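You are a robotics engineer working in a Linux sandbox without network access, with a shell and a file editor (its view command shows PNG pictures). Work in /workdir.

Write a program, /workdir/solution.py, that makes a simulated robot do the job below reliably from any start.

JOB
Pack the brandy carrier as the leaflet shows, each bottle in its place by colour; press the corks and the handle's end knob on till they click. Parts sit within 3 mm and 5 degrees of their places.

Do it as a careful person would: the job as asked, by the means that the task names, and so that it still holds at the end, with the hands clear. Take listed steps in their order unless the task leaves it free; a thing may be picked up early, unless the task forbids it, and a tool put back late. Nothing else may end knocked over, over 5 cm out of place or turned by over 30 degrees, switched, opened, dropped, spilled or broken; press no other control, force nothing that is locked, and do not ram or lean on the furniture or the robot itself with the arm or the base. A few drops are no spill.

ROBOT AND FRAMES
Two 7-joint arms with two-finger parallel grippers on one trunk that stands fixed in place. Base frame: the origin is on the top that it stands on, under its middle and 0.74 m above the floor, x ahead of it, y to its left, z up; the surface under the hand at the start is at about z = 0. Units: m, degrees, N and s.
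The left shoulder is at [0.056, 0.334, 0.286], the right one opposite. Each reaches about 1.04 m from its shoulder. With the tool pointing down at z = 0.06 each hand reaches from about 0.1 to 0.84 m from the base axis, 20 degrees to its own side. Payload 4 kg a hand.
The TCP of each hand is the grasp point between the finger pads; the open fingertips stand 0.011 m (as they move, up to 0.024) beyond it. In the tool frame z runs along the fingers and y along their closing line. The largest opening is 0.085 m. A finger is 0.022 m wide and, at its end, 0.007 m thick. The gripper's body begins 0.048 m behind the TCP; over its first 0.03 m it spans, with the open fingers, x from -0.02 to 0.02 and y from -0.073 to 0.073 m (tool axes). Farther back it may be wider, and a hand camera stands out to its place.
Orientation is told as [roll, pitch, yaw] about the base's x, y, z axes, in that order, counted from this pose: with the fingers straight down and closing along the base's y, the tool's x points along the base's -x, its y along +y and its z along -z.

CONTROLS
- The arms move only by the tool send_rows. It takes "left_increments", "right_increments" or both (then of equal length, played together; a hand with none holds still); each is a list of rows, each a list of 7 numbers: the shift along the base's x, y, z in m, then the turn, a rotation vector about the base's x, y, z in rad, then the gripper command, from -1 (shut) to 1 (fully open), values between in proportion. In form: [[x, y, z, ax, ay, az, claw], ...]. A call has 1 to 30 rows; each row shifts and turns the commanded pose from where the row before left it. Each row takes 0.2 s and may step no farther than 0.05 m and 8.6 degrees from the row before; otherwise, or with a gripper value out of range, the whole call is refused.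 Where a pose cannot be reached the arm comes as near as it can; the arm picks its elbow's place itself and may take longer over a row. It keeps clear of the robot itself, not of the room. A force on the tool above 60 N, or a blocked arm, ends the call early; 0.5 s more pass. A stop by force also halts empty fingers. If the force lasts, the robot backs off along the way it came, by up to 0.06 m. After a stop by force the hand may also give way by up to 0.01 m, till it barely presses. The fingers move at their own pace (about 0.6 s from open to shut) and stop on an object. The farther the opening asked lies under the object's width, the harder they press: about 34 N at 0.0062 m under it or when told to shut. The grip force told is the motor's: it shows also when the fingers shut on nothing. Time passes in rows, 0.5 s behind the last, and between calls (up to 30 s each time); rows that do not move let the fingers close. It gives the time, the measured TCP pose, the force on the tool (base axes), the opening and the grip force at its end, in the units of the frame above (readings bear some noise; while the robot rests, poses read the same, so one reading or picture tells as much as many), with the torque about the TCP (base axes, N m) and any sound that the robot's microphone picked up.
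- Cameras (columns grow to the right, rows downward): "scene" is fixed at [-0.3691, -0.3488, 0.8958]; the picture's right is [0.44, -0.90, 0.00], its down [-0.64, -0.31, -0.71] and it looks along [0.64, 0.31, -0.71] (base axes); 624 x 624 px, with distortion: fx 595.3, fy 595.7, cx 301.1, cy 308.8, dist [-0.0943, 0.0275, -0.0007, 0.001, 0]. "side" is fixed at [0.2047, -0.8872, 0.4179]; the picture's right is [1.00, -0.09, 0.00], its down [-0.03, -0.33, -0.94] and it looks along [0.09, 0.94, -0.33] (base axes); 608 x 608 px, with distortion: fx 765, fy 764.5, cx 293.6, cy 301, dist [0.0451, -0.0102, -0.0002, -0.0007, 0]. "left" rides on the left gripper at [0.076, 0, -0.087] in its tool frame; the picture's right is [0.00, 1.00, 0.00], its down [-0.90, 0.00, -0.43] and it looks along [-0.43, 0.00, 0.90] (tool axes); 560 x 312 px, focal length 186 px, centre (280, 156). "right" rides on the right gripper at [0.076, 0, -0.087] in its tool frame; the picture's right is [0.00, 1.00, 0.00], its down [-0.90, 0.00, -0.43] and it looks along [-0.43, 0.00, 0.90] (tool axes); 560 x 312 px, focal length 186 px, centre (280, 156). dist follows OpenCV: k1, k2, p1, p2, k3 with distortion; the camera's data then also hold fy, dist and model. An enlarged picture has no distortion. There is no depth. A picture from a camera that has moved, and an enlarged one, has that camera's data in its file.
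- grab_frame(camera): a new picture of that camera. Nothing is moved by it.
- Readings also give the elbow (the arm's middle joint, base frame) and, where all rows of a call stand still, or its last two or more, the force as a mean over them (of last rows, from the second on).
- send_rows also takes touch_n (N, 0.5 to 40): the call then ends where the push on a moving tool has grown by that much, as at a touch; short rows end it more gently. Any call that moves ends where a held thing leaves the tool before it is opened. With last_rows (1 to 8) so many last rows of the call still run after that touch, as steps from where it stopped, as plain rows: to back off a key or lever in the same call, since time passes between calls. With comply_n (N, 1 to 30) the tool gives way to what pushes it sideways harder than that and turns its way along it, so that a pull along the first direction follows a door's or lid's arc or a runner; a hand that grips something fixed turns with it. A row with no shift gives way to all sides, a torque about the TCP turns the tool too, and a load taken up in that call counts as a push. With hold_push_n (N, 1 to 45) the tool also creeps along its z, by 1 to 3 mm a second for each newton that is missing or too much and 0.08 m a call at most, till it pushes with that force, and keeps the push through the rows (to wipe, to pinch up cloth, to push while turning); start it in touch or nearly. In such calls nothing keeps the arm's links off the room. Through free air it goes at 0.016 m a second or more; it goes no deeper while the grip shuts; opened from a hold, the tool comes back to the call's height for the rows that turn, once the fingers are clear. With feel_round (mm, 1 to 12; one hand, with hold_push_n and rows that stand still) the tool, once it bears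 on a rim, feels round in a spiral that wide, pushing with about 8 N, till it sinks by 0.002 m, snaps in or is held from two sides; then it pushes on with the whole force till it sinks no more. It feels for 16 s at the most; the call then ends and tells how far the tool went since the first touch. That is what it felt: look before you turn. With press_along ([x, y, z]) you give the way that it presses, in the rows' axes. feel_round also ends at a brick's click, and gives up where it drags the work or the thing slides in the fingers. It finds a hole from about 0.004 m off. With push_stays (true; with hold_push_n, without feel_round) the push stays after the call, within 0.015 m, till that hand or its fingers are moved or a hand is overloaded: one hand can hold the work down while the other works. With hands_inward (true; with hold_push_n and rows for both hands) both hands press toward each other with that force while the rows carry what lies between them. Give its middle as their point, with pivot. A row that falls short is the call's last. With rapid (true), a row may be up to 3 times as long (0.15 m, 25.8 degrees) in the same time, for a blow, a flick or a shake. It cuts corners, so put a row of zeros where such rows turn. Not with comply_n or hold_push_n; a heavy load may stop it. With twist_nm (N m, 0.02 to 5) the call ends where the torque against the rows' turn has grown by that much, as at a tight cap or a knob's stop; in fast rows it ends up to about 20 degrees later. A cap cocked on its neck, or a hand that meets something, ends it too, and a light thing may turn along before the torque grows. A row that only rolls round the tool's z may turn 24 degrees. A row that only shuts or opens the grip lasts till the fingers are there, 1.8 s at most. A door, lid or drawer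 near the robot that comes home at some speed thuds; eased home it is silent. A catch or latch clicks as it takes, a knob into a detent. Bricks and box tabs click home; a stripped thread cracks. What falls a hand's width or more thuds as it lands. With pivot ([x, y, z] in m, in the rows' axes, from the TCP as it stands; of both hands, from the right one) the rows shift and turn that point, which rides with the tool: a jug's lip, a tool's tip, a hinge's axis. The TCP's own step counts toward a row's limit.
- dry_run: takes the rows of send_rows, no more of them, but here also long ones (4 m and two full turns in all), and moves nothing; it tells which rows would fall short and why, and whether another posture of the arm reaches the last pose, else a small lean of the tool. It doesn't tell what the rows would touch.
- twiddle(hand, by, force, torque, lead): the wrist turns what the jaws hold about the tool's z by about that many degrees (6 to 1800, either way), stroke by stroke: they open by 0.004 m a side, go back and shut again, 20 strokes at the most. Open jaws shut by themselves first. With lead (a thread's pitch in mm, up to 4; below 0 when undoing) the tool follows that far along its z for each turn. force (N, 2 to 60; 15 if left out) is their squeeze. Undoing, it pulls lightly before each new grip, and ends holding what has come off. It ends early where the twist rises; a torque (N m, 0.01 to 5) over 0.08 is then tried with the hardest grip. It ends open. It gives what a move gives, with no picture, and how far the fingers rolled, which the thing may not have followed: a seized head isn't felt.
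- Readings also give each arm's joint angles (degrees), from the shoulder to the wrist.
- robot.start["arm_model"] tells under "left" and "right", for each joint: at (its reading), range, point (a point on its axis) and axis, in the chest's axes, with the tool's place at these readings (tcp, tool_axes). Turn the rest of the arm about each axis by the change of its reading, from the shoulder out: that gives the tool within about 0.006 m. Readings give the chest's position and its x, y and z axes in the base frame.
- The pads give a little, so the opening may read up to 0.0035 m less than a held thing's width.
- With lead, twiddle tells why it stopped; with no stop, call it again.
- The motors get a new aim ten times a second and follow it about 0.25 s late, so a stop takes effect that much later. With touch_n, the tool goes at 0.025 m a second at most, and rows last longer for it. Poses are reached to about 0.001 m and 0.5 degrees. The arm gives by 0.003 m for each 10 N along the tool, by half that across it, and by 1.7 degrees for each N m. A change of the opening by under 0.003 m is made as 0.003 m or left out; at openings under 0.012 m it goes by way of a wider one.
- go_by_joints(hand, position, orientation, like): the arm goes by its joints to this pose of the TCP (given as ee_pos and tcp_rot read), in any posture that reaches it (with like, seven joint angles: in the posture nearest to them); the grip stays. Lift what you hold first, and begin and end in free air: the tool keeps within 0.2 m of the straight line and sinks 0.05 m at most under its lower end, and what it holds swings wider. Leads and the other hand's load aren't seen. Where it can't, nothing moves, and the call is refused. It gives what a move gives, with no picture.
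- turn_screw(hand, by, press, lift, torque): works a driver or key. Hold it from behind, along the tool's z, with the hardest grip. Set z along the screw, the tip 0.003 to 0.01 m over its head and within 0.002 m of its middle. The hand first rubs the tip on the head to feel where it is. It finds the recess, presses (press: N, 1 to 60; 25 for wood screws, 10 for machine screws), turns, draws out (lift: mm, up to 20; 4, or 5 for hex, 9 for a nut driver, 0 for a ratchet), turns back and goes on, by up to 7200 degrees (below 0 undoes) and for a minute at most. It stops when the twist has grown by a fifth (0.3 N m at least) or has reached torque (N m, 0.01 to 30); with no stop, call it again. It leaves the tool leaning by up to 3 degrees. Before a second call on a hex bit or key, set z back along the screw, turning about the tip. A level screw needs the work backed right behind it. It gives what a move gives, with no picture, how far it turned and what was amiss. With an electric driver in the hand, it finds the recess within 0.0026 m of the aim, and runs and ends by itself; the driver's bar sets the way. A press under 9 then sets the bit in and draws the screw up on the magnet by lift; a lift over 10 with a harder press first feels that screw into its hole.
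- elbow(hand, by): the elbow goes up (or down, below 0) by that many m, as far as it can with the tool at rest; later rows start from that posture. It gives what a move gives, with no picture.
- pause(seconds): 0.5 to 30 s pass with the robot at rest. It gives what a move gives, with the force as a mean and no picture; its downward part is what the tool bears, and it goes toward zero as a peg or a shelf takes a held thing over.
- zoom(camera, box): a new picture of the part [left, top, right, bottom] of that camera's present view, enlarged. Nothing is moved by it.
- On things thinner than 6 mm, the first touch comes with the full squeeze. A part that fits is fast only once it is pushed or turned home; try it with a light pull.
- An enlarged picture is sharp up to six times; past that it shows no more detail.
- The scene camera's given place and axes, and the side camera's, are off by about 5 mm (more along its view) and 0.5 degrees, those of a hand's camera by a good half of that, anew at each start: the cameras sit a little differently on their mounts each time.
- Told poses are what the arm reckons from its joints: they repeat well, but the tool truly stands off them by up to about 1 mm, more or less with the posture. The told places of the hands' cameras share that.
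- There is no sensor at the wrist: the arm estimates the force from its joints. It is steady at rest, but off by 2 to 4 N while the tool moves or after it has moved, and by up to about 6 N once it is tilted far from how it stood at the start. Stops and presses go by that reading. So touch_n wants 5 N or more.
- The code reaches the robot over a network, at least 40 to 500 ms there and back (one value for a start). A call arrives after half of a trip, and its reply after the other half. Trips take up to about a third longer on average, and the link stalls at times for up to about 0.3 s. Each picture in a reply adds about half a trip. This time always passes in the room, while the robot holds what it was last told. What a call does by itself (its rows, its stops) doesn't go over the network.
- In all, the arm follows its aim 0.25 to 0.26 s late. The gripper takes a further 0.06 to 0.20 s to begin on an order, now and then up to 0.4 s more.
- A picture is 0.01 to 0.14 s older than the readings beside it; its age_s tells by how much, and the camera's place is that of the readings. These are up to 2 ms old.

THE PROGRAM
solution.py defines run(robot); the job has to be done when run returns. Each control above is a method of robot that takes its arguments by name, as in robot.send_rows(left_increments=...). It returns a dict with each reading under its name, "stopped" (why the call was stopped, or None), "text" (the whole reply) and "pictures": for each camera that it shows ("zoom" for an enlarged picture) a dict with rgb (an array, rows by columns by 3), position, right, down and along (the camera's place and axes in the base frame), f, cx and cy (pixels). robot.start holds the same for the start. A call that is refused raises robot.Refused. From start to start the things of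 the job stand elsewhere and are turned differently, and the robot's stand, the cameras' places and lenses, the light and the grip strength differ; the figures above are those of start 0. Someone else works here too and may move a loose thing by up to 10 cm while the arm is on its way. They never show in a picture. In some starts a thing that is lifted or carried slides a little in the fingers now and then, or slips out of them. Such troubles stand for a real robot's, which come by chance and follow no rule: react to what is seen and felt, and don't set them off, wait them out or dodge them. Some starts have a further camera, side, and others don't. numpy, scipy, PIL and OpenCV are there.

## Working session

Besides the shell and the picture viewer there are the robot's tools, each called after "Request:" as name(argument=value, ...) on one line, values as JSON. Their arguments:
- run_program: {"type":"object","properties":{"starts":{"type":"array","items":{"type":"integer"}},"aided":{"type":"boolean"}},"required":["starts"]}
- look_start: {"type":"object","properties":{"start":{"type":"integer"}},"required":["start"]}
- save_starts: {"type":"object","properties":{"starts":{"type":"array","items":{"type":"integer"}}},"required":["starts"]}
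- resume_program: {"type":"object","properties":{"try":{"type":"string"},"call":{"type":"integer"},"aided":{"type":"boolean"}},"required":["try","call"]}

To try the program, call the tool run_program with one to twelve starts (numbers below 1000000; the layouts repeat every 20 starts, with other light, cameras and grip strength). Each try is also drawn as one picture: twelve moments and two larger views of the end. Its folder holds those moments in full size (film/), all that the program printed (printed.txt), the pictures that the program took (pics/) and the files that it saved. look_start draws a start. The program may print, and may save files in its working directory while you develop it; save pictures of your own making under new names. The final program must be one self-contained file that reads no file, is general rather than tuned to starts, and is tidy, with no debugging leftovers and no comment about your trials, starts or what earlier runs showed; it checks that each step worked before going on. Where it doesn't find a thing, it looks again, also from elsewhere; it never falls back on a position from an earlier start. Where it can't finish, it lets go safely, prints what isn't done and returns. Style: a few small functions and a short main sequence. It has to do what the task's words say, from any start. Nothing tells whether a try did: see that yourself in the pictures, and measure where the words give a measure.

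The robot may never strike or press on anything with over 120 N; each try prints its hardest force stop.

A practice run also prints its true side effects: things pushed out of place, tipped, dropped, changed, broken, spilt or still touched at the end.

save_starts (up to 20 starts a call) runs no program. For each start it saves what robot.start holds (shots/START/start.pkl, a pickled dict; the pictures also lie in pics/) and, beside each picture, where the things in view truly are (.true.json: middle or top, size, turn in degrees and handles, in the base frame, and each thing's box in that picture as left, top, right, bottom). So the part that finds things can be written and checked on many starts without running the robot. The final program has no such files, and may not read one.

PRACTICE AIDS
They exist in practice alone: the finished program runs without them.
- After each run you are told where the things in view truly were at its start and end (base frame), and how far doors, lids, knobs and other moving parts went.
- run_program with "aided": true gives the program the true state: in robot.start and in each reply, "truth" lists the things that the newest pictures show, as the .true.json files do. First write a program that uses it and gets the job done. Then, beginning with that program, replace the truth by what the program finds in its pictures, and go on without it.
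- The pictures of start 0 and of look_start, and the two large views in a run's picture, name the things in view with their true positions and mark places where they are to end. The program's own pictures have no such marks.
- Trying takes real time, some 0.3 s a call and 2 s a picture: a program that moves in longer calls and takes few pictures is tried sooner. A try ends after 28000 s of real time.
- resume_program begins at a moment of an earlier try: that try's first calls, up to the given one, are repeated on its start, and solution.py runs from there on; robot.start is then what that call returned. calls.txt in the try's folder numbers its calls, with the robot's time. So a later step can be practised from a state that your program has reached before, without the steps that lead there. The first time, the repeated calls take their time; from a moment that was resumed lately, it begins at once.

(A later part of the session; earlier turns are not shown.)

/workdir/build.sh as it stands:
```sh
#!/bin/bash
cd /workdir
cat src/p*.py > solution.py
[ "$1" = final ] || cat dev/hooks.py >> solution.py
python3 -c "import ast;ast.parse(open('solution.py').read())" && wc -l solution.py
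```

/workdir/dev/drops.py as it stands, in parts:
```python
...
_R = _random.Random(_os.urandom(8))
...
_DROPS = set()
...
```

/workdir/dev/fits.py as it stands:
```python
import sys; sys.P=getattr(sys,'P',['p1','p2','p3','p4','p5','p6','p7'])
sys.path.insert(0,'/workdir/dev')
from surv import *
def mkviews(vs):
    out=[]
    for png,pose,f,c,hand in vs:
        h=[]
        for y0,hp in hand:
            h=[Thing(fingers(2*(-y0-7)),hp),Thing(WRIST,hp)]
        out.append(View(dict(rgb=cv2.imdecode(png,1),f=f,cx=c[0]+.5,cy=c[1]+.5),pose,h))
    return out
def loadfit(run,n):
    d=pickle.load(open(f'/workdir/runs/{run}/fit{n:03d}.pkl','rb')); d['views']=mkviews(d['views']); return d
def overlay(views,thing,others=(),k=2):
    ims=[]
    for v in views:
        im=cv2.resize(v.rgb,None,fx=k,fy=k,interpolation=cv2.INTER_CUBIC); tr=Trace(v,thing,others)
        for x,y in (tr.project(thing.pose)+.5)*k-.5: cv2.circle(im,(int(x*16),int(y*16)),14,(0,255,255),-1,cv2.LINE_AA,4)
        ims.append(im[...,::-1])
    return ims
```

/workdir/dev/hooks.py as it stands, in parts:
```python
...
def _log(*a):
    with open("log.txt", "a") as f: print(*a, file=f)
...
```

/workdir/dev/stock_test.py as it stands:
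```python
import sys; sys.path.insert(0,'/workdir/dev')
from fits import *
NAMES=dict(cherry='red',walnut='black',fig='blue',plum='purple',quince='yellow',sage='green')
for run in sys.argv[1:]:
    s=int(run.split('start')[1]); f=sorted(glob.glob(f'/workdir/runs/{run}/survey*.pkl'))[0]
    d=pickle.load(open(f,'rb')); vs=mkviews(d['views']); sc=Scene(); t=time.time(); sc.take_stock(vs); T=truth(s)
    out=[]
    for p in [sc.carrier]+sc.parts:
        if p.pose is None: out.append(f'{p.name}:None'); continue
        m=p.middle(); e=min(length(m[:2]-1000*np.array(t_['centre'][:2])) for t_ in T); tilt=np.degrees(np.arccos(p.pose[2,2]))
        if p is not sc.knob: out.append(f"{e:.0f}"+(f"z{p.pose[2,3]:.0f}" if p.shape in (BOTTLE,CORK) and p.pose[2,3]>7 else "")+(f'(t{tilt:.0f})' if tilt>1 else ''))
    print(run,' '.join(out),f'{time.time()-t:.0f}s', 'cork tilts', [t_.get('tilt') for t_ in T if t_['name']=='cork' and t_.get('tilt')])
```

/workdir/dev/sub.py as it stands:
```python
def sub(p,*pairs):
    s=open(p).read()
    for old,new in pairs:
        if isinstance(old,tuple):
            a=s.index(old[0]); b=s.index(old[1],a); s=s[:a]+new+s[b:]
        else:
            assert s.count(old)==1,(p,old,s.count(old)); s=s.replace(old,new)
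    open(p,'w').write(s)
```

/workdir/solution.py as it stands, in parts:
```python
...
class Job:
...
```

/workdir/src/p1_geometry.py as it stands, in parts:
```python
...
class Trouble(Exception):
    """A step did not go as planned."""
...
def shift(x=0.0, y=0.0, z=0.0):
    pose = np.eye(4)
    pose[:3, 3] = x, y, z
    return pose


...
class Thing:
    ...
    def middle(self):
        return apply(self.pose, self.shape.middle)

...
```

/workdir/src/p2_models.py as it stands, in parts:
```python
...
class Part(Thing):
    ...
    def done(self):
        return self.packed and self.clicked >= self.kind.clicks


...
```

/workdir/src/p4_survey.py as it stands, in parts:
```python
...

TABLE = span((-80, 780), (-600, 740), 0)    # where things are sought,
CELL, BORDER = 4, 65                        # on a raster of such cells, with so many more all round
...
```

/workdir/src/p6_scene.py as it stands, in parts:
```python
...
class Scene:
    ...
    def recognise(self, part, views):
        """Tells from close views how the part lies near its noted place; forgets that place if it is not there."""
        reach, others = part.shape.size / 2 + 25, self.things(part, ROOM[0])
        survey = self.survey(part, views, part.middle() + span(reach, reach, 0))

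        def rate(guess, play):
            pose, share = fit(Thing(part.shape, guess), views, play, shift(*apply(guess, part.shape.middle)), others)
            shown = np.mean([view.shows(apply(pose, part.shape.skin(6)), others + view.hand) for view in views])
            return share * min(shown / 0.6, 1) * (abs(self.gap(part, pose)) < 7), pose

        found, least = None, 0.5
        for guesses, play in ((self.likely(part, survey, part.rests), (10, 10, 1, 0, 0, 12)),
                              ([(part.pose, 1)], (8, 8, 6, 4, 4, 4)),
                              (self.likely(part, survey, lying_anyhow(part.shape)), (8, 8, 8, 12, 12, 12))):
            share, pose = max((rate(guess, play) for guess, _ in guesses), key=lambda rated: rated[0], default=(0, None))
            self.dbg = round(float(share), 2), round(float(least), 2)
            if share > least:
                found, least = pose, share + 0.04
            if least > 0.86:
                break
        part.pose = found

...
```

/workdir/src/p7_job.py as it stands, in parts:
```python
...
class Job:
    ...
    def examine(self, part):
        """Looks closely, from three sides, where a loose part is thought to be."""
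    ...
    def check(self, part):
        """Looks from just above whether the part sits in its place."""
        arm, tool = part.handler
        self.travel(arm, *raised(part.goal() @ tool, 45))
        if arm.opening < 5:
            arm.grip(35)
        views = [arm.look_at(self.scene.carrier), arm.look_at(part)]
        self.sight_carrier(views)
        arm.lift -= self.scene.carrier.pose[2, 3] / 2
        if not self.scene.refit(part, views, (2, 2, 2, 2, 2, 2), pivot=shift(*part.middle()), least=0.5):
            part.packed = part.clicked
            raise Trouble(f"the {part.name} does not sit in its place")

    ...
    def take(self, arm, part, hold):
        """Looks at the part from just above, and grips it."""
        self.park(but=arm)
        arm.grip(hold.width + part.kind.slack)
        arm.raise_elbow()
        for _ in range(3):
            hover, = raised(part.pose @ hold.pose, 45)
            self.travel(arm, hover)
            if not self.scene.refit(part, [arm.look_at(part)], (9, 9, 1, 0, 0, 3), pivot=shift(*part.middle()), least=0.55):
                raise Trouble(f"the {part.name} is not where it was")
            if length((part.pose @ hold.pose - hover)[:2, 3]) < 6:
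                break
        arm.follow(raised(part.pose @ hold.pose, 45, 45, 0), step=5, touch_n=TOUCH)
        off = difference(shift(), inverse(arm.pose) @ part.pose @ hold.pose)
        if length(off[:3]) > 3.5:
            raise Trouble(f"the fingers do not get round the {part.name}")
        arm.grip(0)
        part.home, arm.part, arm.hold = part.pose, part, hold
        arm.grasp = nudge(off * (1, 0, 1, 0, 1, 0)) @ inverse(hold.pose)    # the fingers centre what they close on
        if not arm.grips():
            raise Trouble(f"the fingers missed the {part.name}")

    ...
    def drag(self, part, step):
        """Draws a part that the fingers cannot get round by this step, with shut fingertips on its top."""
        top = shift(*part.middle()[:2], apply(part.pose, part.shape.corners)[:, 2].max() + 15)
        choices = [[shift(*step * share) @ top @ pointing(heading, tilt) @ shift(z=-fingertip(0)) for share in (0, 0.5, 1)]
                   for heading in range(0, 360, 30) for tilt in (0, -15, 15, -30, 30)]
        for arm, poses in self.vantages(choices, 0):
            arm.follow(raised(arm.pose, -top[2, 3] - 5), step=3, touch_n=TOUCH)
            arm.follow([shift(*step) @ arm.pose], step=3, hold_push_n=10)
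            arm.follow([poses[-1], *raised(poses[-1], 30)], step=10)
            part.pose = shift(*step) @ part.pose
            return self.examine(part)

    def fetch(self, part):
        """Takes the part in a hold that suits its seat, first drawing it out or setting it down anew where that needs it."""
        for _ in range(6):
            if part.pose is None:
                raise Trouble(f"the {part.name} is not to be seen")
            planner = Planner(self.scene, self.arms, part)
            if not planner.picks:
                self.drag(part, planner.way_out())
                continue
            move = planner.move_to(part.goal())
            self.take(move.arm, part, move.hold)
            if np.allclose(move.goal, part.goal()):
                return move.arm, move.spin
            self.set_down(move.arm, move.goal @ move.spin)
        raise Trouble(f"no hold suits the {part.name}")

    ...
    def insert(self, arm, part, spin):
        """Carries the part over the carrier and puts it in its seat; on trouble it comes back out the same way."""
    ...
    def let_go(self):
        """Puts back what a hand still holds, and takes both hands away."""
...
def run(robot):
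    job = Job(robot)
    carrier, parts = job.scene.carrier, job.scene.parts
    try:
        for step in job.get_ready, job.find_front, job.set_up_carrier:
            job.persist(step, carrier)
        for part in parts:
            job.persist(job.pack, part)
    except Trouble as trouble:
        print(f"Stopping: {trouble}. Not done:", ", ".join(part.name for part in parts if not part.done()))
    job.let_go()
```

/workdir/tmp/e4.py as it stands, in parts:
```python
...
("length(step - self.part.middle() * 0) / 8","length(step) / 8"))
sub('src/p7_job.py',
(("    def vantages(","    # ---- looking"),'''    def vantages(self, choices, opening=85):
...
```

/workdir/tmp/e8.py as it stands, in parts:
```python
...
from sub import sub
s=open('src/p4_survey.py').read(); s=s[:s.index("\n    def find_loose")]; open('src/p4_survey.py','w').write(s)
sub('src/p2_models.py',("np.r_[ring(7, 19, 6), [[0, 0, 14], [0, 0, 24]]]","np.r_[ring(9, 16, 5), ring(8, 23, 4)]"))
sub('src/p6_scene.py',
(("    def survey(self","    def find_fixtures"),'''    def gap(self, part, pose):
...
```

View /workdir/tmp/m.jpg

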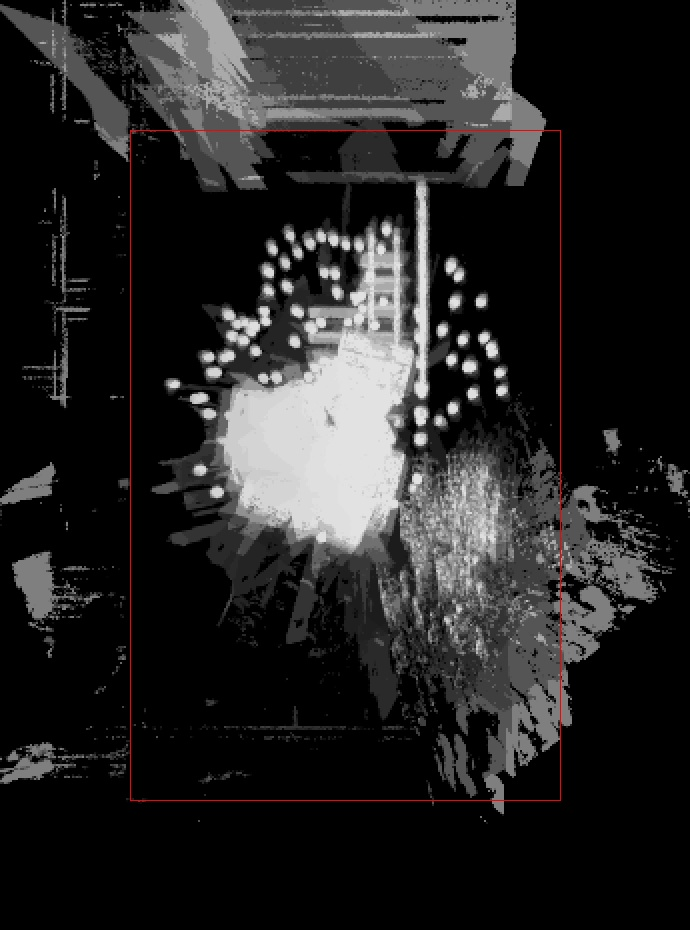

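```bash
cd /workdir; export OMP_NUM_THREADS=1 OPENBLAS_NUM_THREADS=1
python3 - <<'E'
import sys; sys.path.insert(0,'dev')
from sub import sub
sub('src/p4_survey.py',('(-600, 740)','(-540, 740)'))
E
A=$(ls runs | grep -E "^01[24]_" | head -12); B=$(ls runs | grep -E "^01[24]_" | tail -12)
(python3 dev/stock_test.py $A > tmp/a.txt 2>&1 & python3 dev/stock_test.py $B > tmp/b.txt 2>&1; wait); cat tmp/a.txt tmp/b.txt
```

```text
012_start13 0 3 3 3 2 3 4 4 5 1 3 3 1 3 3 3(t90) 18s cork tilts []
012_start14 1 1 1 2 1 1 4 4 1 2 2 2 3 1 3 1(t90) 17s cork tilts []
012_start17 1 3 3 1 2 2 1 1 1 1 4 3 4 2 3 3(t90) 17s cork tilts []
012_start18 1 3 3 2 1 1 3 0 3 2 3 1 3 2 1 3(t90) 16s cork tilts []
012_start19 1 1 1 1 2 3 2 3 1 1 1 1 4 4 2 1(t90) 17s cork tilts []
012_start20 1 1 1 1 3 2 4 1 3 2 2 1 2 1 4 1(t90) 17s cork tilts []
012_start25 1 1 1 3 3 1 5 0 4 1 2 2 1 2 1 1(t90) 17s cork tilts []
012_start26 1 3 3 5 2 2 2 1 4 0 3 1 1 3 3 3(t90) 18s cork tilts []
012_start29 1 1 1 4 2 4 3 2 2 3 3 3 3 5 1 1(t90) 19s cork tilts []
012_start32 3 3 3 4 1 1 3 4 1 1 2 2 1 2 3 3(t90) 18s cork tilts [65]
012_start35 0 1 1 2 4 1 3 1 5 1 2 0 2 1 2 1(t90) 17s cork tilts [65]
012_start36 1 3 3 2 3 2 3 4 3 3 2 1 4 4 2 3(t90) 17s cork tilts [65]
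014_start101 1 1 1 2 5 2 5 1 1 1 2 2 1 1 1 1(t90) 18s cork tilts []
014_start103 1 1 1 3 2 4 3 3 5 2 2 2 1 4 3 1(t90) 17s cork tilts []
014_start104 1 1 1 3 4 0 4 2 3 3 2 1 1 1 4 1(t90) 17s cork tilts []
014_start105 2 3 3 1 3 1 1 0 4 2 1 3 2 2 1 3(t90) 16s cork tilts []
014_start107 1 1 1 2 3 2 1 2 3 1 1 2 1 2 1 1(t90) 17s cork tilts []
014_start108 1 3 3 4 4 2 4 4 3 2 2 1 1 1 3 3(t90) 17s cork tilts []
014_start109 1 3 3 4 2 6 3 2 2 3 3 3 1 1 1 3(t90) 18s cork tilts []
014_start110 1 1 1 3 2 4 4 2 2 1 2 1 1 1 2 1(t90) 18s cork tilts []
014_start115 1 3 3 4 4 1 1 3 5 2 3 1 2 0 4 3(t90) 19s cork tilts [65]
014_start116 1 1 1 2 3 2 3 1 3 1 1 1 4 2 4 1(t90) 18s cork tilts [65]
014_start118 2 3 3 2 1 1 5 4 4 3 2 1 4 2 3 3(t90) 17s cork tilts []
014_start119 1 3 3 1 2 1 2 3 1 1 1 4 1 3 3 3(t90) 17s cork tilts []
```

```bash
cd /workdir; export OMP_NUM_THREADS=1 OPENBLAS_NUM_THREADS=1
(python3 dev/rec_test.py cork > tmp/a.txt 2>&1 & python3 dev/rec_test.py bottle > tmp/b.txt 2>&1; wait); cat tmp/a.txt tmp/b.txt
```

```text
Still running in the background as job /tmp/bash_jobs.1000/41100a31ecbb (pid 8162).
```

```bash
cat /tmp/bash_jobs.1000/41100a31ecbb/stdout | cut -c1-130
```

```text
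200:87 [270.  69.  11.] t65 y-11 | [270.  71.  10.] t64 b-78 x-78 err 2.0 (0.76, 0.79) 24s
200:89 [381. 111.  12.] t90 y-156 | [381. 111.  13.] t90 b114 x114 err 0.6 (0.79, 0.82) 24s
200:91 [ 413. -328.   13.] t180 y-155 | [ 412. -328.   14.] t180 b-0 x180 err 1.6 (0.77, 0.81) 18s
200:93 [405.  33.  13.] t180 y-111 | [405.  34.  14.] t180 b0 x-180 err 1.6 (0.72, 0.74) 23s
200:95 [ 413. -328.   13.] t180 y-155 | [ 412. -328.   14.] t180 b0 x-180 err 1.6 (0.77, 0.8) 18s
200:97 [ 413. -328.   13.] t180 y-155 | None (0.35, 0.5) 18s
202:89 [492. -57.  13.] t93 y-165 | [491. -59.  12.] t90 b104 x104 err 2.2 (0.59, 0.61) 26s
202:91 [613. -71.  13.] t180 y-80 | [612. -71.  14.] t180 b-1 x179 err 1.2 (0.73, 0.78) 26s
202:93 [613. -71.  13.] t180 y-80 | None (0.42, 0.5) 26s
202:95 [ 279. -141.   29.] t65 y-66 | [ 280. -140.   29.] t66 b-152 x-146 err 1.2 (0.56, 0.5) 25s
202:97 [ 144. -279.   13.] t180 y-42 | [ 143. -279.   14.] t180 b0 x-180 err 1.5 (0.8, 0.84) 25s
205:87 [393. 115.  13.] t180 y-171 | [393. 116.  14.] t180 b-1 x179 err 1.0 (0.78, 0.79) 23s
205:89 [393. 115.  13.] t180 y-171 | [423.  58.  11.] t64 b38 x38 err 64.0 (0.5, 0.84) 17s
205:91 [ 419. -325.   11.] t65 y95 | [ 418. -324.   10.] t64 b-69 x-69 err 1.7 (0.81, 0.84) 19s
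205:93 [393. 115.  13.] t180 y-171 | [423.  58.  10.] t64 b38 x38 err 64.1 (0.57, 0.82) 16s
205:95 [ 115. -165.   13.] t180 y114 | [ 115. -165.   14.] t180 b-1 x179 err 1.3 (0.78, 0.81) 25s
205:97 [423.  59.  11.] t65 y145 | [423.  58.  10.] t64 b36 x36 err 1.0 (0.79, 0.82) 24s
209:77 [ 465. -206.   12.] t90 y-4 | [ 465. -208.   12.] t90 b86 x86 err 1.7 (0.61, 0.64) 17s
209:79 [ 599. -264.   13.] t180 y170 | [ 599. -264.   14.] t180 b-2 x178 err 0.6 (0.64, 0.81) 18s
209:81 [ 599. -264.   13.] t180 y170 | [ 599. -264.   13.] t180 b1 x-179 err 0.6 (0.64, 0.75) 17s
209:83 [ 599. -264.   13.] t180 y170 | [ 599. -264.   13.] t170 b-112 x54 err 0.5 (0.56, 0.5) 18s
209:85 [ 599. -264.   13.] t180 y170 | [ 599. -264.   13.] t180 b-0 x180 err 0.4 (0.73, 0.74) 18s
209:87 [225.   8.  13.] t180 y7 | [225.   9.  13.] t180 b-1 x179 err 1.0 (0.72, 0.75) 18s
201:15 [540. 207.  20.] t90 y-85 | [540. 207.  20.] t90 b5 x5 err 0.6 (0.87, 0.5) 9s
201:17 [262.  83.  76.] t94 y-16 | None (0.38, 0.5) 32s
201:19 [371. 267.  20.] t90 y168 | [371. 267.  20.] t90 b78 x78 err 0.3 (0.8, 0.85) 17s
201:21 [476. 443.  20.] t90 y-166 | [476. 443.  19.] t90 b104 x104 err 0.8 (0.83, 0.5) 5s
201:23 [324. 346.  20.] t90 y14 | [324. 347.  20.] t90 b104 x104 err 0.8 (0.74, 0.77) 44s
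201:25 [298. 274.  59.] t0 y61 | [298. 274.  58.] t0 b0 x-4 err 0.7 (0.7, 0.72) 21s
203:15 [476. 412.  20.] t90 y-86 | [477. 412.  19.] t90 b4 x4 err 1.1 (0.83, 0.5) 11s
203:17 [479. 261.  20.] t90 y88 | None (0.33, 0.5) 28s
203:19 [400. 292.  20.] t90 y-11 | [400. 291.  19.] t90 b79 x79 err 1.5 (0.85, 0.86) 24s
203:21 [361. 444.  59.] t0 y-92 | [362. 444.  59.] t0 b0 x-3 err 1.0 (0.72, 0.76) 30s
203:23 [146. 298.  20.] t90 y22 | [147. 298.  19.] t90 b-68 x-68 err 1.1 (0.77, 0.79) 37s
206:15 [463.  86.  20.] t90 y-139 | [464.  87.  19.] t90 b132 x132 err 1.0 (0.86, 0.5) 20s
206:17 [ 711. -224.   20.] t90 y-35 | [ 712. -225.   20.] t90 b55 x55 err 1.5 (0.79, 0.84) 38s
206:19 [397. 152.  59.] t0 y-83 | [397. 153.  58.] t0 b0 x-2 err 1.0 (0.77, 0.8) 33s
206:21 [227. 334.  20.] t90 y-169 | [227. 334.  19.] t90 b101 x101 err 0.7 (0.88, 0.5) 6s
206:23 [240. 153.  20.] t90 y-166 | [240. 153.  20.] t90 b-76 x-76 err 0.4 (0.79, 0.82) 39s
206:25 [355.  78.  59.] t0 y164 | [355.  78.  59.] t0 b0 x-0 err 0.6 (0.75, 0.79) 35s
211:15 [385. 232.  59.] t0 y-76 | [382. 233.  57.] t0 b-48 x0 err 4.2 (0.61, 0.65) 31s
211:17 [430. 262.  59.] t0 y-159 | [427. 261.  59.] t1 b-4 x-0 err 3.5 (0.69, 0.73) 23s
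211:19 [332. 184.  20.] t90 y-109 | [329. 185.  18.] t91 b-19 x-133 err 4.0 (0.7, 0.69) 28s
211:21 [470. 342.  59.] t0 y107 | [467. 342.  58.] t1 b-7 x0 err 2.8 (0.74, 0.77) 21s
211:24 [295. 483.  20.] t90 y61 | [293. 482.  21.] t90 b152 x152 err 2.4 (0.77, 0.81) 18s
211:26 [341. 269.  20.] t90 y166 | [338. 268.  19.] t90 b76 x76 err 3.4 (0.86, 0.5) 11s
213:17 [453.  60.  20.] t90 y-118 | [454.  60.  20.] t90 b-28 x-28 err 0.7 (0.89, 0.5) 16s
213:19 [400. -69.  68.] t31 y81 | None (0.42, 0.5) 35s
213:21 [345. -33. 117.] t0 y-18 | [345. -34. 117.] t0 b0 x-2 err 0.8 (0.57, 0.73) 38s
213:24 [211. 281.  59.] t0 y-153 | [211. 281.  59.] t0 b0 x1 err 0.5 (0.77, 0.81) 32s
213:26 [196.  15.  20.] t90 y168 | [197.  15.  19.] t90 b78 x78 err 1.0 (0.87, 0.5) 5s
214:15 [416. 101.  20.] t90 y-8 | [417. 101.  20.] t90 b-98 x-98 err 1.3 (0.91, 0.5) 17s
214:17 [390. 233.  59.] t0 y165 | [391. 233.  59.] t0 b0 x-5 err 0.9 (0.73, 0.74) 31s
214:19 [337. 446.  20.] t90 y131 | [338. 446.  20.] t90 b41 x41 err 0.9 (0.87, 0.5) 6s
214:23 [307. 697.  20.] t90 y-86 | [306. 720.  19.] t90 b4 x4 err 23.0 (0.82, 0.85) 21s
214:25 [236. 132.  59.] t0 y20 | [237. 132.  59.] t0 b-177 x-129 err 1.6 (0.7, 0.7) 32s
217:15 [392. 253.  59.] t0 y46 | [392. 252.  58.] t0 b0 x2 err 1.3 (0.78, 0.79) 22s
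217:17 [369. 195.  20.] t90 y12 | [368. 194.  19.] t90 b-78 x-78 err 1.8 (0.83, 0.5) 18s
217:19 [201. 195.  20.] t90 y56 | [201. 194.  19.] t90 b146 x146 err 1.0 (0.67, 0.7) 37s
217:21 [313. 276.  59.] t0 y-15 | [313. 275.  59.] t0 b0 x0 err 1.0 (0.75, 0.78) 34s
217:23 [139. 130.  59.] t0 y-138 | [138. 129.  58.] t0 b0 x0 err 1.7 (0.75, 0.77) 34s
217:25 [302. -21.  67.] t0 y25 | [302. -22.  67.] t0 b0 x-0 err 1.3 (0.73, 0.76) 34s
218:15 [373.  75.  20.] t90 y84 | [374.  75.  19.] t90 b-6 x-6 err 1.0 (0.84, 0.5) 18s
218:17 [358.  19.  59.] t0 y18 | [359.  22.  65.] t165 b106 x-28 err 7.3 (0.69, 0.64) 37s
218:19 [253. 218.  59.] t0 y-75 | [253. 217.  59.] t0 b0 x2 err 1.0 (0.78, 0.81) 19s
218:21 [450. 132.  20.] t90 y60 | [450. 131.  19.] t90 b-30 x-30 err 0.8 (0.68, 0.69) 31s
218:23 [460. 183.  20.] t90 y49 | [460. 182.  20.] t90 b-41 x-41 err 0.6 (0.84, 0.5) 18s
218:25 [159.   5.  59.] t0 y150 | [159.   4.  59.] t0 b0 x7 err 0.9 (0.77, 0.8) 18s
```

```bash
cd /workdir; export OMP_NUM_THREADS=1 OPENBLAS_NUM_THREADS=1
python3 - <<'E'
import sys; sys.path.insert(0,'dev')
from sub import sub
sub('src/p6_scene.py',('            self.dbg = round(float(share), 2), round(float(least), 2)\n',''))
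sub('src/p7_job.py',
('pivot=shift(*part.middle()), least=0.55):\n                raise Trouble(f"the {part.name} is not where it was")','pivot=shift(*part.middle()), least=0.5):\n                raise Trouble(f"the {part.name} is not where it was")'),
('''            part.pose = shift(*step) @ part.pose
            return self.examine(part)
''','''            part.pose = shift(*step) @ part.pose
            return self.examine(part)
        raise Trouble(f"no hand reaches the {part.name}")
'''),
('for _ in range(6):\n            if part.pose is None','for _ in range(7):\n            if part.pose is None'),
('''    except Trouble as trouble:
        print(f"Stopping: {trouble}. Not done:", ", ".join(part.name for part in parts if not part.done()))
    job.let_go()''','''    except Trouble as trouble:
        print(f"Stopping: {trouble}. Not done:", ", ".join(part.name for part in parts if not part.done()))
    try:
        job.let_go()
    except (Trouble, robot.Refused) as trouble:
        print(f"The hands are not put away: {trouble}")'''))
E
cat dev/hooks.py; cat dev/smoke.py | head -60
```

```text
# ================================================================ dev hooks
import time as _time, pickle as _pickle, os as _os
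np.set_printoptions(precision=2, suppress=True, linewidth=220)
_N = [0, 0]
def _log(*a):
    with open("log.txt", "a") as f: print(*a, file=f)
def _p(pose):
    return f"{pose[:3,3].round(1)} h{bearing(pose[:2,1])+90:.1f} t{bearing([-pose[2,2],pose[2,0]]):.1f}"
def _pv(views):
    return [(cv2.imencode(".png", v.rgb)[1], v.pose, v.focal, v.centre, [(h.shape.boxes[0][0][1], h.pose) for h in v.hand[:1]]) for v in views]
_JOB = []
_ji = Job.__init__
def _jinit(self, robot):
    _ji(self, robot); _JOB[:] = [self]
Job.__init__ = _jinit
_follow = Arm.follow
def _f(self, poses, step=35, **o):
    why = _follow(self, poses, step, **o); r = self.reply
    extra = [l for l in r["text"].splitlines() if not l.startswith(("left_", "right_", "time", "chest", "left joints", "right joints", "head", "stopped in"))]
    short = why[:16] + why[why.find("):") + 1:][:40] if why else ""
    post = self.posture(self.pose); ag = o.get("against")
    _log(f"  {r['time']:.1f} {self.side[0]} n{len(poses)} { {k: v for k, v in o.items() if k != 'against'} or ''} -> {_p(self.pose)} err{difference(poses[-1], self.pose).round(1)} F{self.read('force').round(0)} w{self.opening:.1f} g{self.read('grip_force'):.0f} e{length(post[0]-1000*self.read('elbow')) if post else -1:.0f}",
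         f"AG {_p(ag.pose)} F{ag.read('force').round(0)}" if ag else "", short, " | ".join(extra)[:260])
    return why
Arm.follow = _f
_fit = fit
_QUIET = [False]
def _show(thing, views, pose, others, n):
    ims = []
    for v in views:
        im = cv2.resize(v.rgb, None, fx=2, fy=2, interpolation=cv2.INTER_CUBIC)
        tr = Trace(v, Thing(thing.shape, pose), others)
        for x, y in (tr.project(pose) + 0.5) * 2 - 0.5: cv2.circle(im, (int(x * 16), int(y * 16)), 14, (0, 255, 255), -1, cv2.LINE_AA, 4)
        ims.append(im)
    cv2.imwrite(f"fit{n:03d}.jpg", np.vstack(ims)[..., ::-1])
def _dump(name, thing, start, pose, share, play, pivot, others, views):
    _pickle.dump(dict(name=name, start=start, pose=pose, share=share, play=play, pivot=pivot,
        others=[(getattr(o, "name", None), o.pose) for o in others if hasattr(o, "name")], views=_pv(views)), open(f"fit{_N[0]:03d}.pkl", "wb"))
def fit(thing, views, play, pivot=None, others=(), tolerance=0.2):
    t = _time.process_time(); pose, share = _fit(thing, views, play, pivot, others, tolerance)
    if _QUIET[0]:
        _QUIET.append((pose, share)); return pose, share
    pv = thing.pose if pivot is None else pivot
    d = inverse(pv) @ pose @ inverse(thing.pose) @ pv
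    _N[0] += 1; name = getattr(thing, "name", "hand")
    _log(f"  fit{_N[0]} {name} share {share:.2f} d{difference(shift(), d)} at {pose[:3,3]} yaw {bearing(pose[:,0]):.1f} cpu {_time.process_time()-t:.1f}")
    return pose, share
_refit = Scene.refit
def _rf(self, part, views, *plays, pivot=None, least=0.4):
    start = part.pose; others = [Thing(o.shape, o.pose) for o in self.things(part, ROOM[0])]
    for a, b in zip(others, self.things(part, ROOM[0])):
        if hasattr(b, "name"): a.name = b.name
    ok = _refit(self, part, views, *plays, pivot=pivot, least=least)
    if len(views) <= 2: _show(part, views, part.pose, others, _N[0])
    _dump(part.name, part, start, part.pose, ok, plays, pivot, others, views)
    return ok
Scene.refit = _rf
_recognise = Scene.recognise
def _rc(self, part, views):
    start = part.pose; _QUIET[:] = [True]; t = _time.process_time()
    _recognise(self, part, views)
    fits = sorted(_QUIET[1:], key=lambda f: -f[1]); _QUIET[:] = [False]; _N[0] += 1
    _log(f"  fit{_N[0]} recognise {part.name}", [(round(float(s), 2), round(np.degrees(np.arccos(np.clip(p[2, 2], -1, 1)))), round(bearing(p[:, 2])), p[:3, 3].round().tolist()) for p, s in fits[:4]], f"cpu {_time.process_time()-t:.0f}")
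    _log("  -> ", self.dbg if hasattr(self, "dbg") else "", None if part.pose is None else (part.middle().round(), "z", part.pose[:3, 2].round(2), "y", part.pose[:3, 1].round(2)))
    _show(part, views, fits[0][0] if part.pose is None else part.pose, self.things(part, ROOM[0]), _N[0])
    _dump(part.name, part, start, fits[0][0], fits[0][1], None, None, self.things(part, ROOM[0]), views)
Scene.recognise = _rc
def _wrapm(cls, name):
    f = getattr(cls, name)
    def g(self, *a, **k):
        t = _time.process_time()
        _log(f"{name}", *[getattr(x, "name", getattr(x, "side", "")) for x in a])
        if name == "take_stock":
            _N[1] += 1
            _pickle.dump(dict(views=_pv(a[0]), parts=[(p.name, p.pose, p.packed) for p in [self.carrier] + self.parts], fixed=[self.rack.pose, self.leaflet.pose]), open(f"survey{_N[1]:02d}.pkl", "wb"))
        if name == "move_to":
            _N[1] += 1; sc = _JOB[0].scene
            _pickle.dump(dict(part=self.part.name, goal=a[0], parts=[(p.name, p.pose, p.packed) for p in [sc.carrier] + sc.parts], fixed=[sc.rack.pose, sc.leaflet.pose], mishaps=[x.mishaps for x in self.arms]), open(f"plan{_N[1]:02d}.pkl", "wb"))
        try: r = f(self, *a, **k)
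        except Trouble as e:
            _log(f"TROUBLE in {name}: {e}"); raise
        if name == "move_to": _log(f"  plan{_N[1]} {r.arm.side} pick {_p(self.part.pose @ r.hold.pose)} put {_p(r.goal @ r.spin @ r.hold.pose)} c{r.cost:.1f} cpu {_time.process_time()-t:.1f}")
        if name == "take_stock": _log(f"  stock{_N[1]}", [(p.name, p.pose[:2, 3].round().tolist(), round(np.degrees(np.arccos(np.clip(p.pose[2, 2], -1, 1))))) for p in self.things() if hasattr(p, "name")])
        return r
    setattr(cls, name, g)
for _n in ("get_ready", "look_round", "find_front", "examine", "check", "take", "release", "set_up_carrier", "insert", "advance", "poise", "press", "pack", "let_go", "set_down", "recover", "fetch", "drag"):
    if hasattr(Job, _n): _wrapm(Job, _n)
_wrapm(Scene, "take_stock"); _wrapm(Planner, "move_to"); _wrapm(Arm, "unwind")
_re = Arm.raise_elbow
def _r(self):
    t = self.reply["time"]; _re(self)
    if self.reply["time"] != t:
        post = self.posture(self.pose); _log(f"  {self.reply['time']:.1f} elbow {self.side} -> e{length(post[0]-1000*self.read('elbow')) if post else -1:.0f} {_p(self.pose)}", self.reply["text"].splitlines()[0][:100], self.reply["stopped"])
Arm.raise_elbow = _r
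"""Runs the BUILT solution.py on a kinematic mock (vision stubbed) to catch code errors. smoke.py LAYOUT [drop-at-nth-grip ...]"""
import sys,os,pickle,time; sys.path.insert(0,'/workdir/dev')
import numpy as np, layout as L
from scipy.spatial.transform import Rotation as Ro
os.makedirs('/workdir/tmp/smoke',exist_ok=True); os.chdir('/workdir/tmp/smoke'); os.system('rm -f *')
src=open('/workdir/solution.py').read(); head,_,hooks=src.partition('# ================================================================ dev hooks')
G={}; exec(compile(head,'solution','exec'),G)
s=int(sys.argv[1]); drops=set(map(int,sys.argv[2:])); true=L.job_from_truth(s,pickle.load(open('/workdir/tmp/leaf.pkl','rb'))[s]).scene
G['fit']=lambda thing,views,play,pivot=None,others=(),tolerance=.2:(thing.pose,.9)
def stock(self,views,but=None):
    if self.carrier.pose is None:
        self.rack.pose,self.leaflet.pose=true.rack.pose,true.leaflet.pose; self.carrier.pose=true.carrier.pose
    for p,t in zip(self.parts,true.parts):
        if p.pose is None: p.pose=t.pose
G['Survey'].rank=lambda self,c,poses:[(poses[0],0)]
G['Scene'].take_stock=stock; G['Scene'].face_logo=lambda self,view:True
J=[]; ji=G['Job'].__init__
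def jinit(self,r): ji(self,r); J.append(self)
G['Job'].__init__=jinit
tk=G['Job'].take
def take(self,arm,part,hold):
    R.width=hold.width; R.n+=1
    try: tk(self,arm,part,hold)
    finally: R.width=0
    if R.n in drops: R.drop=True
G['Job'].take=take
exec(compile('\n'*head.count('\n')+hooks,'solution','exec'),G)
class Robot:
    class Refused(Exception): pass
    width=0; n=0; drop=False; t=0; calls=0
    def __init__(s):
        s.P={h:G['shift'](400,y,350)@G['pointing'](0) for h,y in (('left',300),('right',-100))}; s.W=dict(left=85,right=85); s.C=dict(left=1,right=1); s.start=s.reply()
    def reply(s,text='ok',stopped=None):
        s.calls+=1; r=dict(time=s.t,text=text,stopped=stopped)
        for h,p in s.P.items():
            post=J[0].arms[h=='right'].posture(p) if J else None
            r.update({h+'_ee_pos':p[:3,3]/1000,h+'_tcp_rot':Ro.from_matrix((p@G['turn'](y=180))[:3,:3]).as_euler('xyz',degrees=True),h+'_grip_width':s.W[h]/1000,h+'_force':[0,0,0],h+'_grip_force':0,h+'_elbow':post[0]/1000 if post else [0,0,0]})
        return r
    def send_rows(s,left_increments=None,right_increments=None,touch_n=None,hold_push_n=None):
        for h,rows in (('left',left_increments),('right',right_increments)):
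            if rows is None: continue
            assert 1<=len(rows)<=30; s.t+=.2*len(rows)+.7
            for r in rows:
                assert np.linalg.norm(r[:3])<=.05 and np.linalg.norm(r[3:6])<=.15 and -1<=r[6]<=1,r
                p=s.P[h].copy(); p[:3,3]+=1000*np.array(r[:3]); p[:3,:3]=Ro.from_rotvec(r[3:6]).as_matrix()@p[:3,:3]; s.P[h]=p
                if r[6]!=s.C[h]: s.C[h]=r[6]; s.W[h]=max((r[6]+1)*42.5,s.width if r[6]==-1 else 0)
                if s.drop: s.drop=False; s.W[h]=0; return s.reply(stopped='stopped in row 1 (x): the held thing left the tool')
        return s.reply('heard: snap' if touch_n and touch_n>20 else 'ok')
    def go_by_joints(s,hand,position,orientation,like):
        p=G['shift'](*1000*np.array(position)); p[:3,:3]=Ro.from_euler('xyz',orientation,degrees=True).as_matrix(); s.P[hand]=p@G['turn'](y=180); return s.reply()
    def elbow(s,hand,by): return s.reply()
    def pic(s,h):
        c=s.P[h]@G['CAMERA']; return dict(rgb=np.zeros((312,560,3),np.uint8),position=c[:3,3]/1000,right=c[:3,0],down=c[:3,1],along=c[:3,2],f=186.2,cx=280,cy=156)
    def grab_frame(s,camera): return dict(pictures={camera:s.pic(camera if camera in s.P else "left")})
    def zoom(s,camera,box):
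        assert 0<=box[0]<box[2]<=560 and 0<=box[1]<box[3]<=312,box
        return dict(pictures=dict(zoom=s.pic(camera)))
R=Robot(); t=time.time(); G['run'](R); print('smoke done: sim',round(R.t),'calls',R.calls,'real',round(time.time()-t))
```

```bash
cd /workdir; for r in runs/01[0124]_*; do [ -f $r/log.txt ] && awk -v r=$r '/^(pack|take|insert|set_down)/{cur=$0} /left the tool|has left the fingers|held thing/{print r, cur}' $r/log.txt | uniq; done
cat > dev/scen.py <<'E'


# ================================================================ stress scenarios (dev only)
_B = [f"{c} bottle" for c in ("red", "blue", "yellow")]
_C = [b + "'s cork" for b in _B]
_SC = dict(card=(["left card", "right card"],) * 2, rod=(["handle rod", "end knob"],) * 2, cork=(_B + _C, _C), bottle=(_B, _B))
_pick = _R.choice(_SCEN); _ONLY, _d = _SC[_pick]; _DROPS.update(_d); _log("SCENARIO", _pick)
_persist = Job.persist
def _ps(self, step, part):
    if part is self.scene.carrier: return _persist(self, step, part)
    if part.name in _ONLY and part.base.pose is not None and (part.base is self.scene.carrier or part.base.packed):
        try: _persist(self, step, part); _log("RESULT ok", part.name)
        except Trouble as t: _log("RESULT FAILED", part.name); self.let_go()
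Job.persist = _ps
E
cat > dev/stress.sh <<'E'
#!/bin/bash
# stress.sh card rod cork bottle : builds a stress solution that picks one of these scenarios at random
cd /workdir; ./build.sh; cat dev/drops.py >> solution.py; echo "_SCEN = '$*'.split()" >> solution.py; cat dev/scen.py >> solution.py
E
chmod +x dev/stress.sh; export OMP_NUM_THREADS=1 OPENBLAS_NUM_THREADS=1; dev/stress.sh card; python3 dev/smoke.py 1 2>&1 | tail -5; grep -c . tmp/smoke/log.txt; grep -E "RESULT|SCEN|TROUBLE" tmp/smoke/log.txt
```

```text
runs/010_start4 insert left card 
runs/010_start4 take left knob 
runs/011_start12 insert left purple bottle's cork 
runs/011_start5 insert left black bottle 
runs/011_start5 insert left purple bottle 
runs/012_start19 insert left black bottle 
runs/012_start35 insert right left card 
runs/014_start105 insert left black bottle 
runs/014_start109 insert right right card 
runs/014_start115 insert right right card 
runs/014_start118 insert left yellow bottle's cork 
1435 solution.py
Trouble: the right hand stopped on its way: stopped in row 6 (x): INDUCED drop
Trouble: the right hand stopped on its way: stopped in row 6 (x): INDUCED drop
smoke done: sim 366 calls 134 real 17
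220
SCENARIO card
TROUBLE in pack: the right hand stopped on its way: stopped in row 6 (x): INDUCED drop
RESULT ok left card
TROUBLE in pack: the right hand stopped on its way: stopped in row 6 (x): INDUCED drop
RESULT ok right card
```

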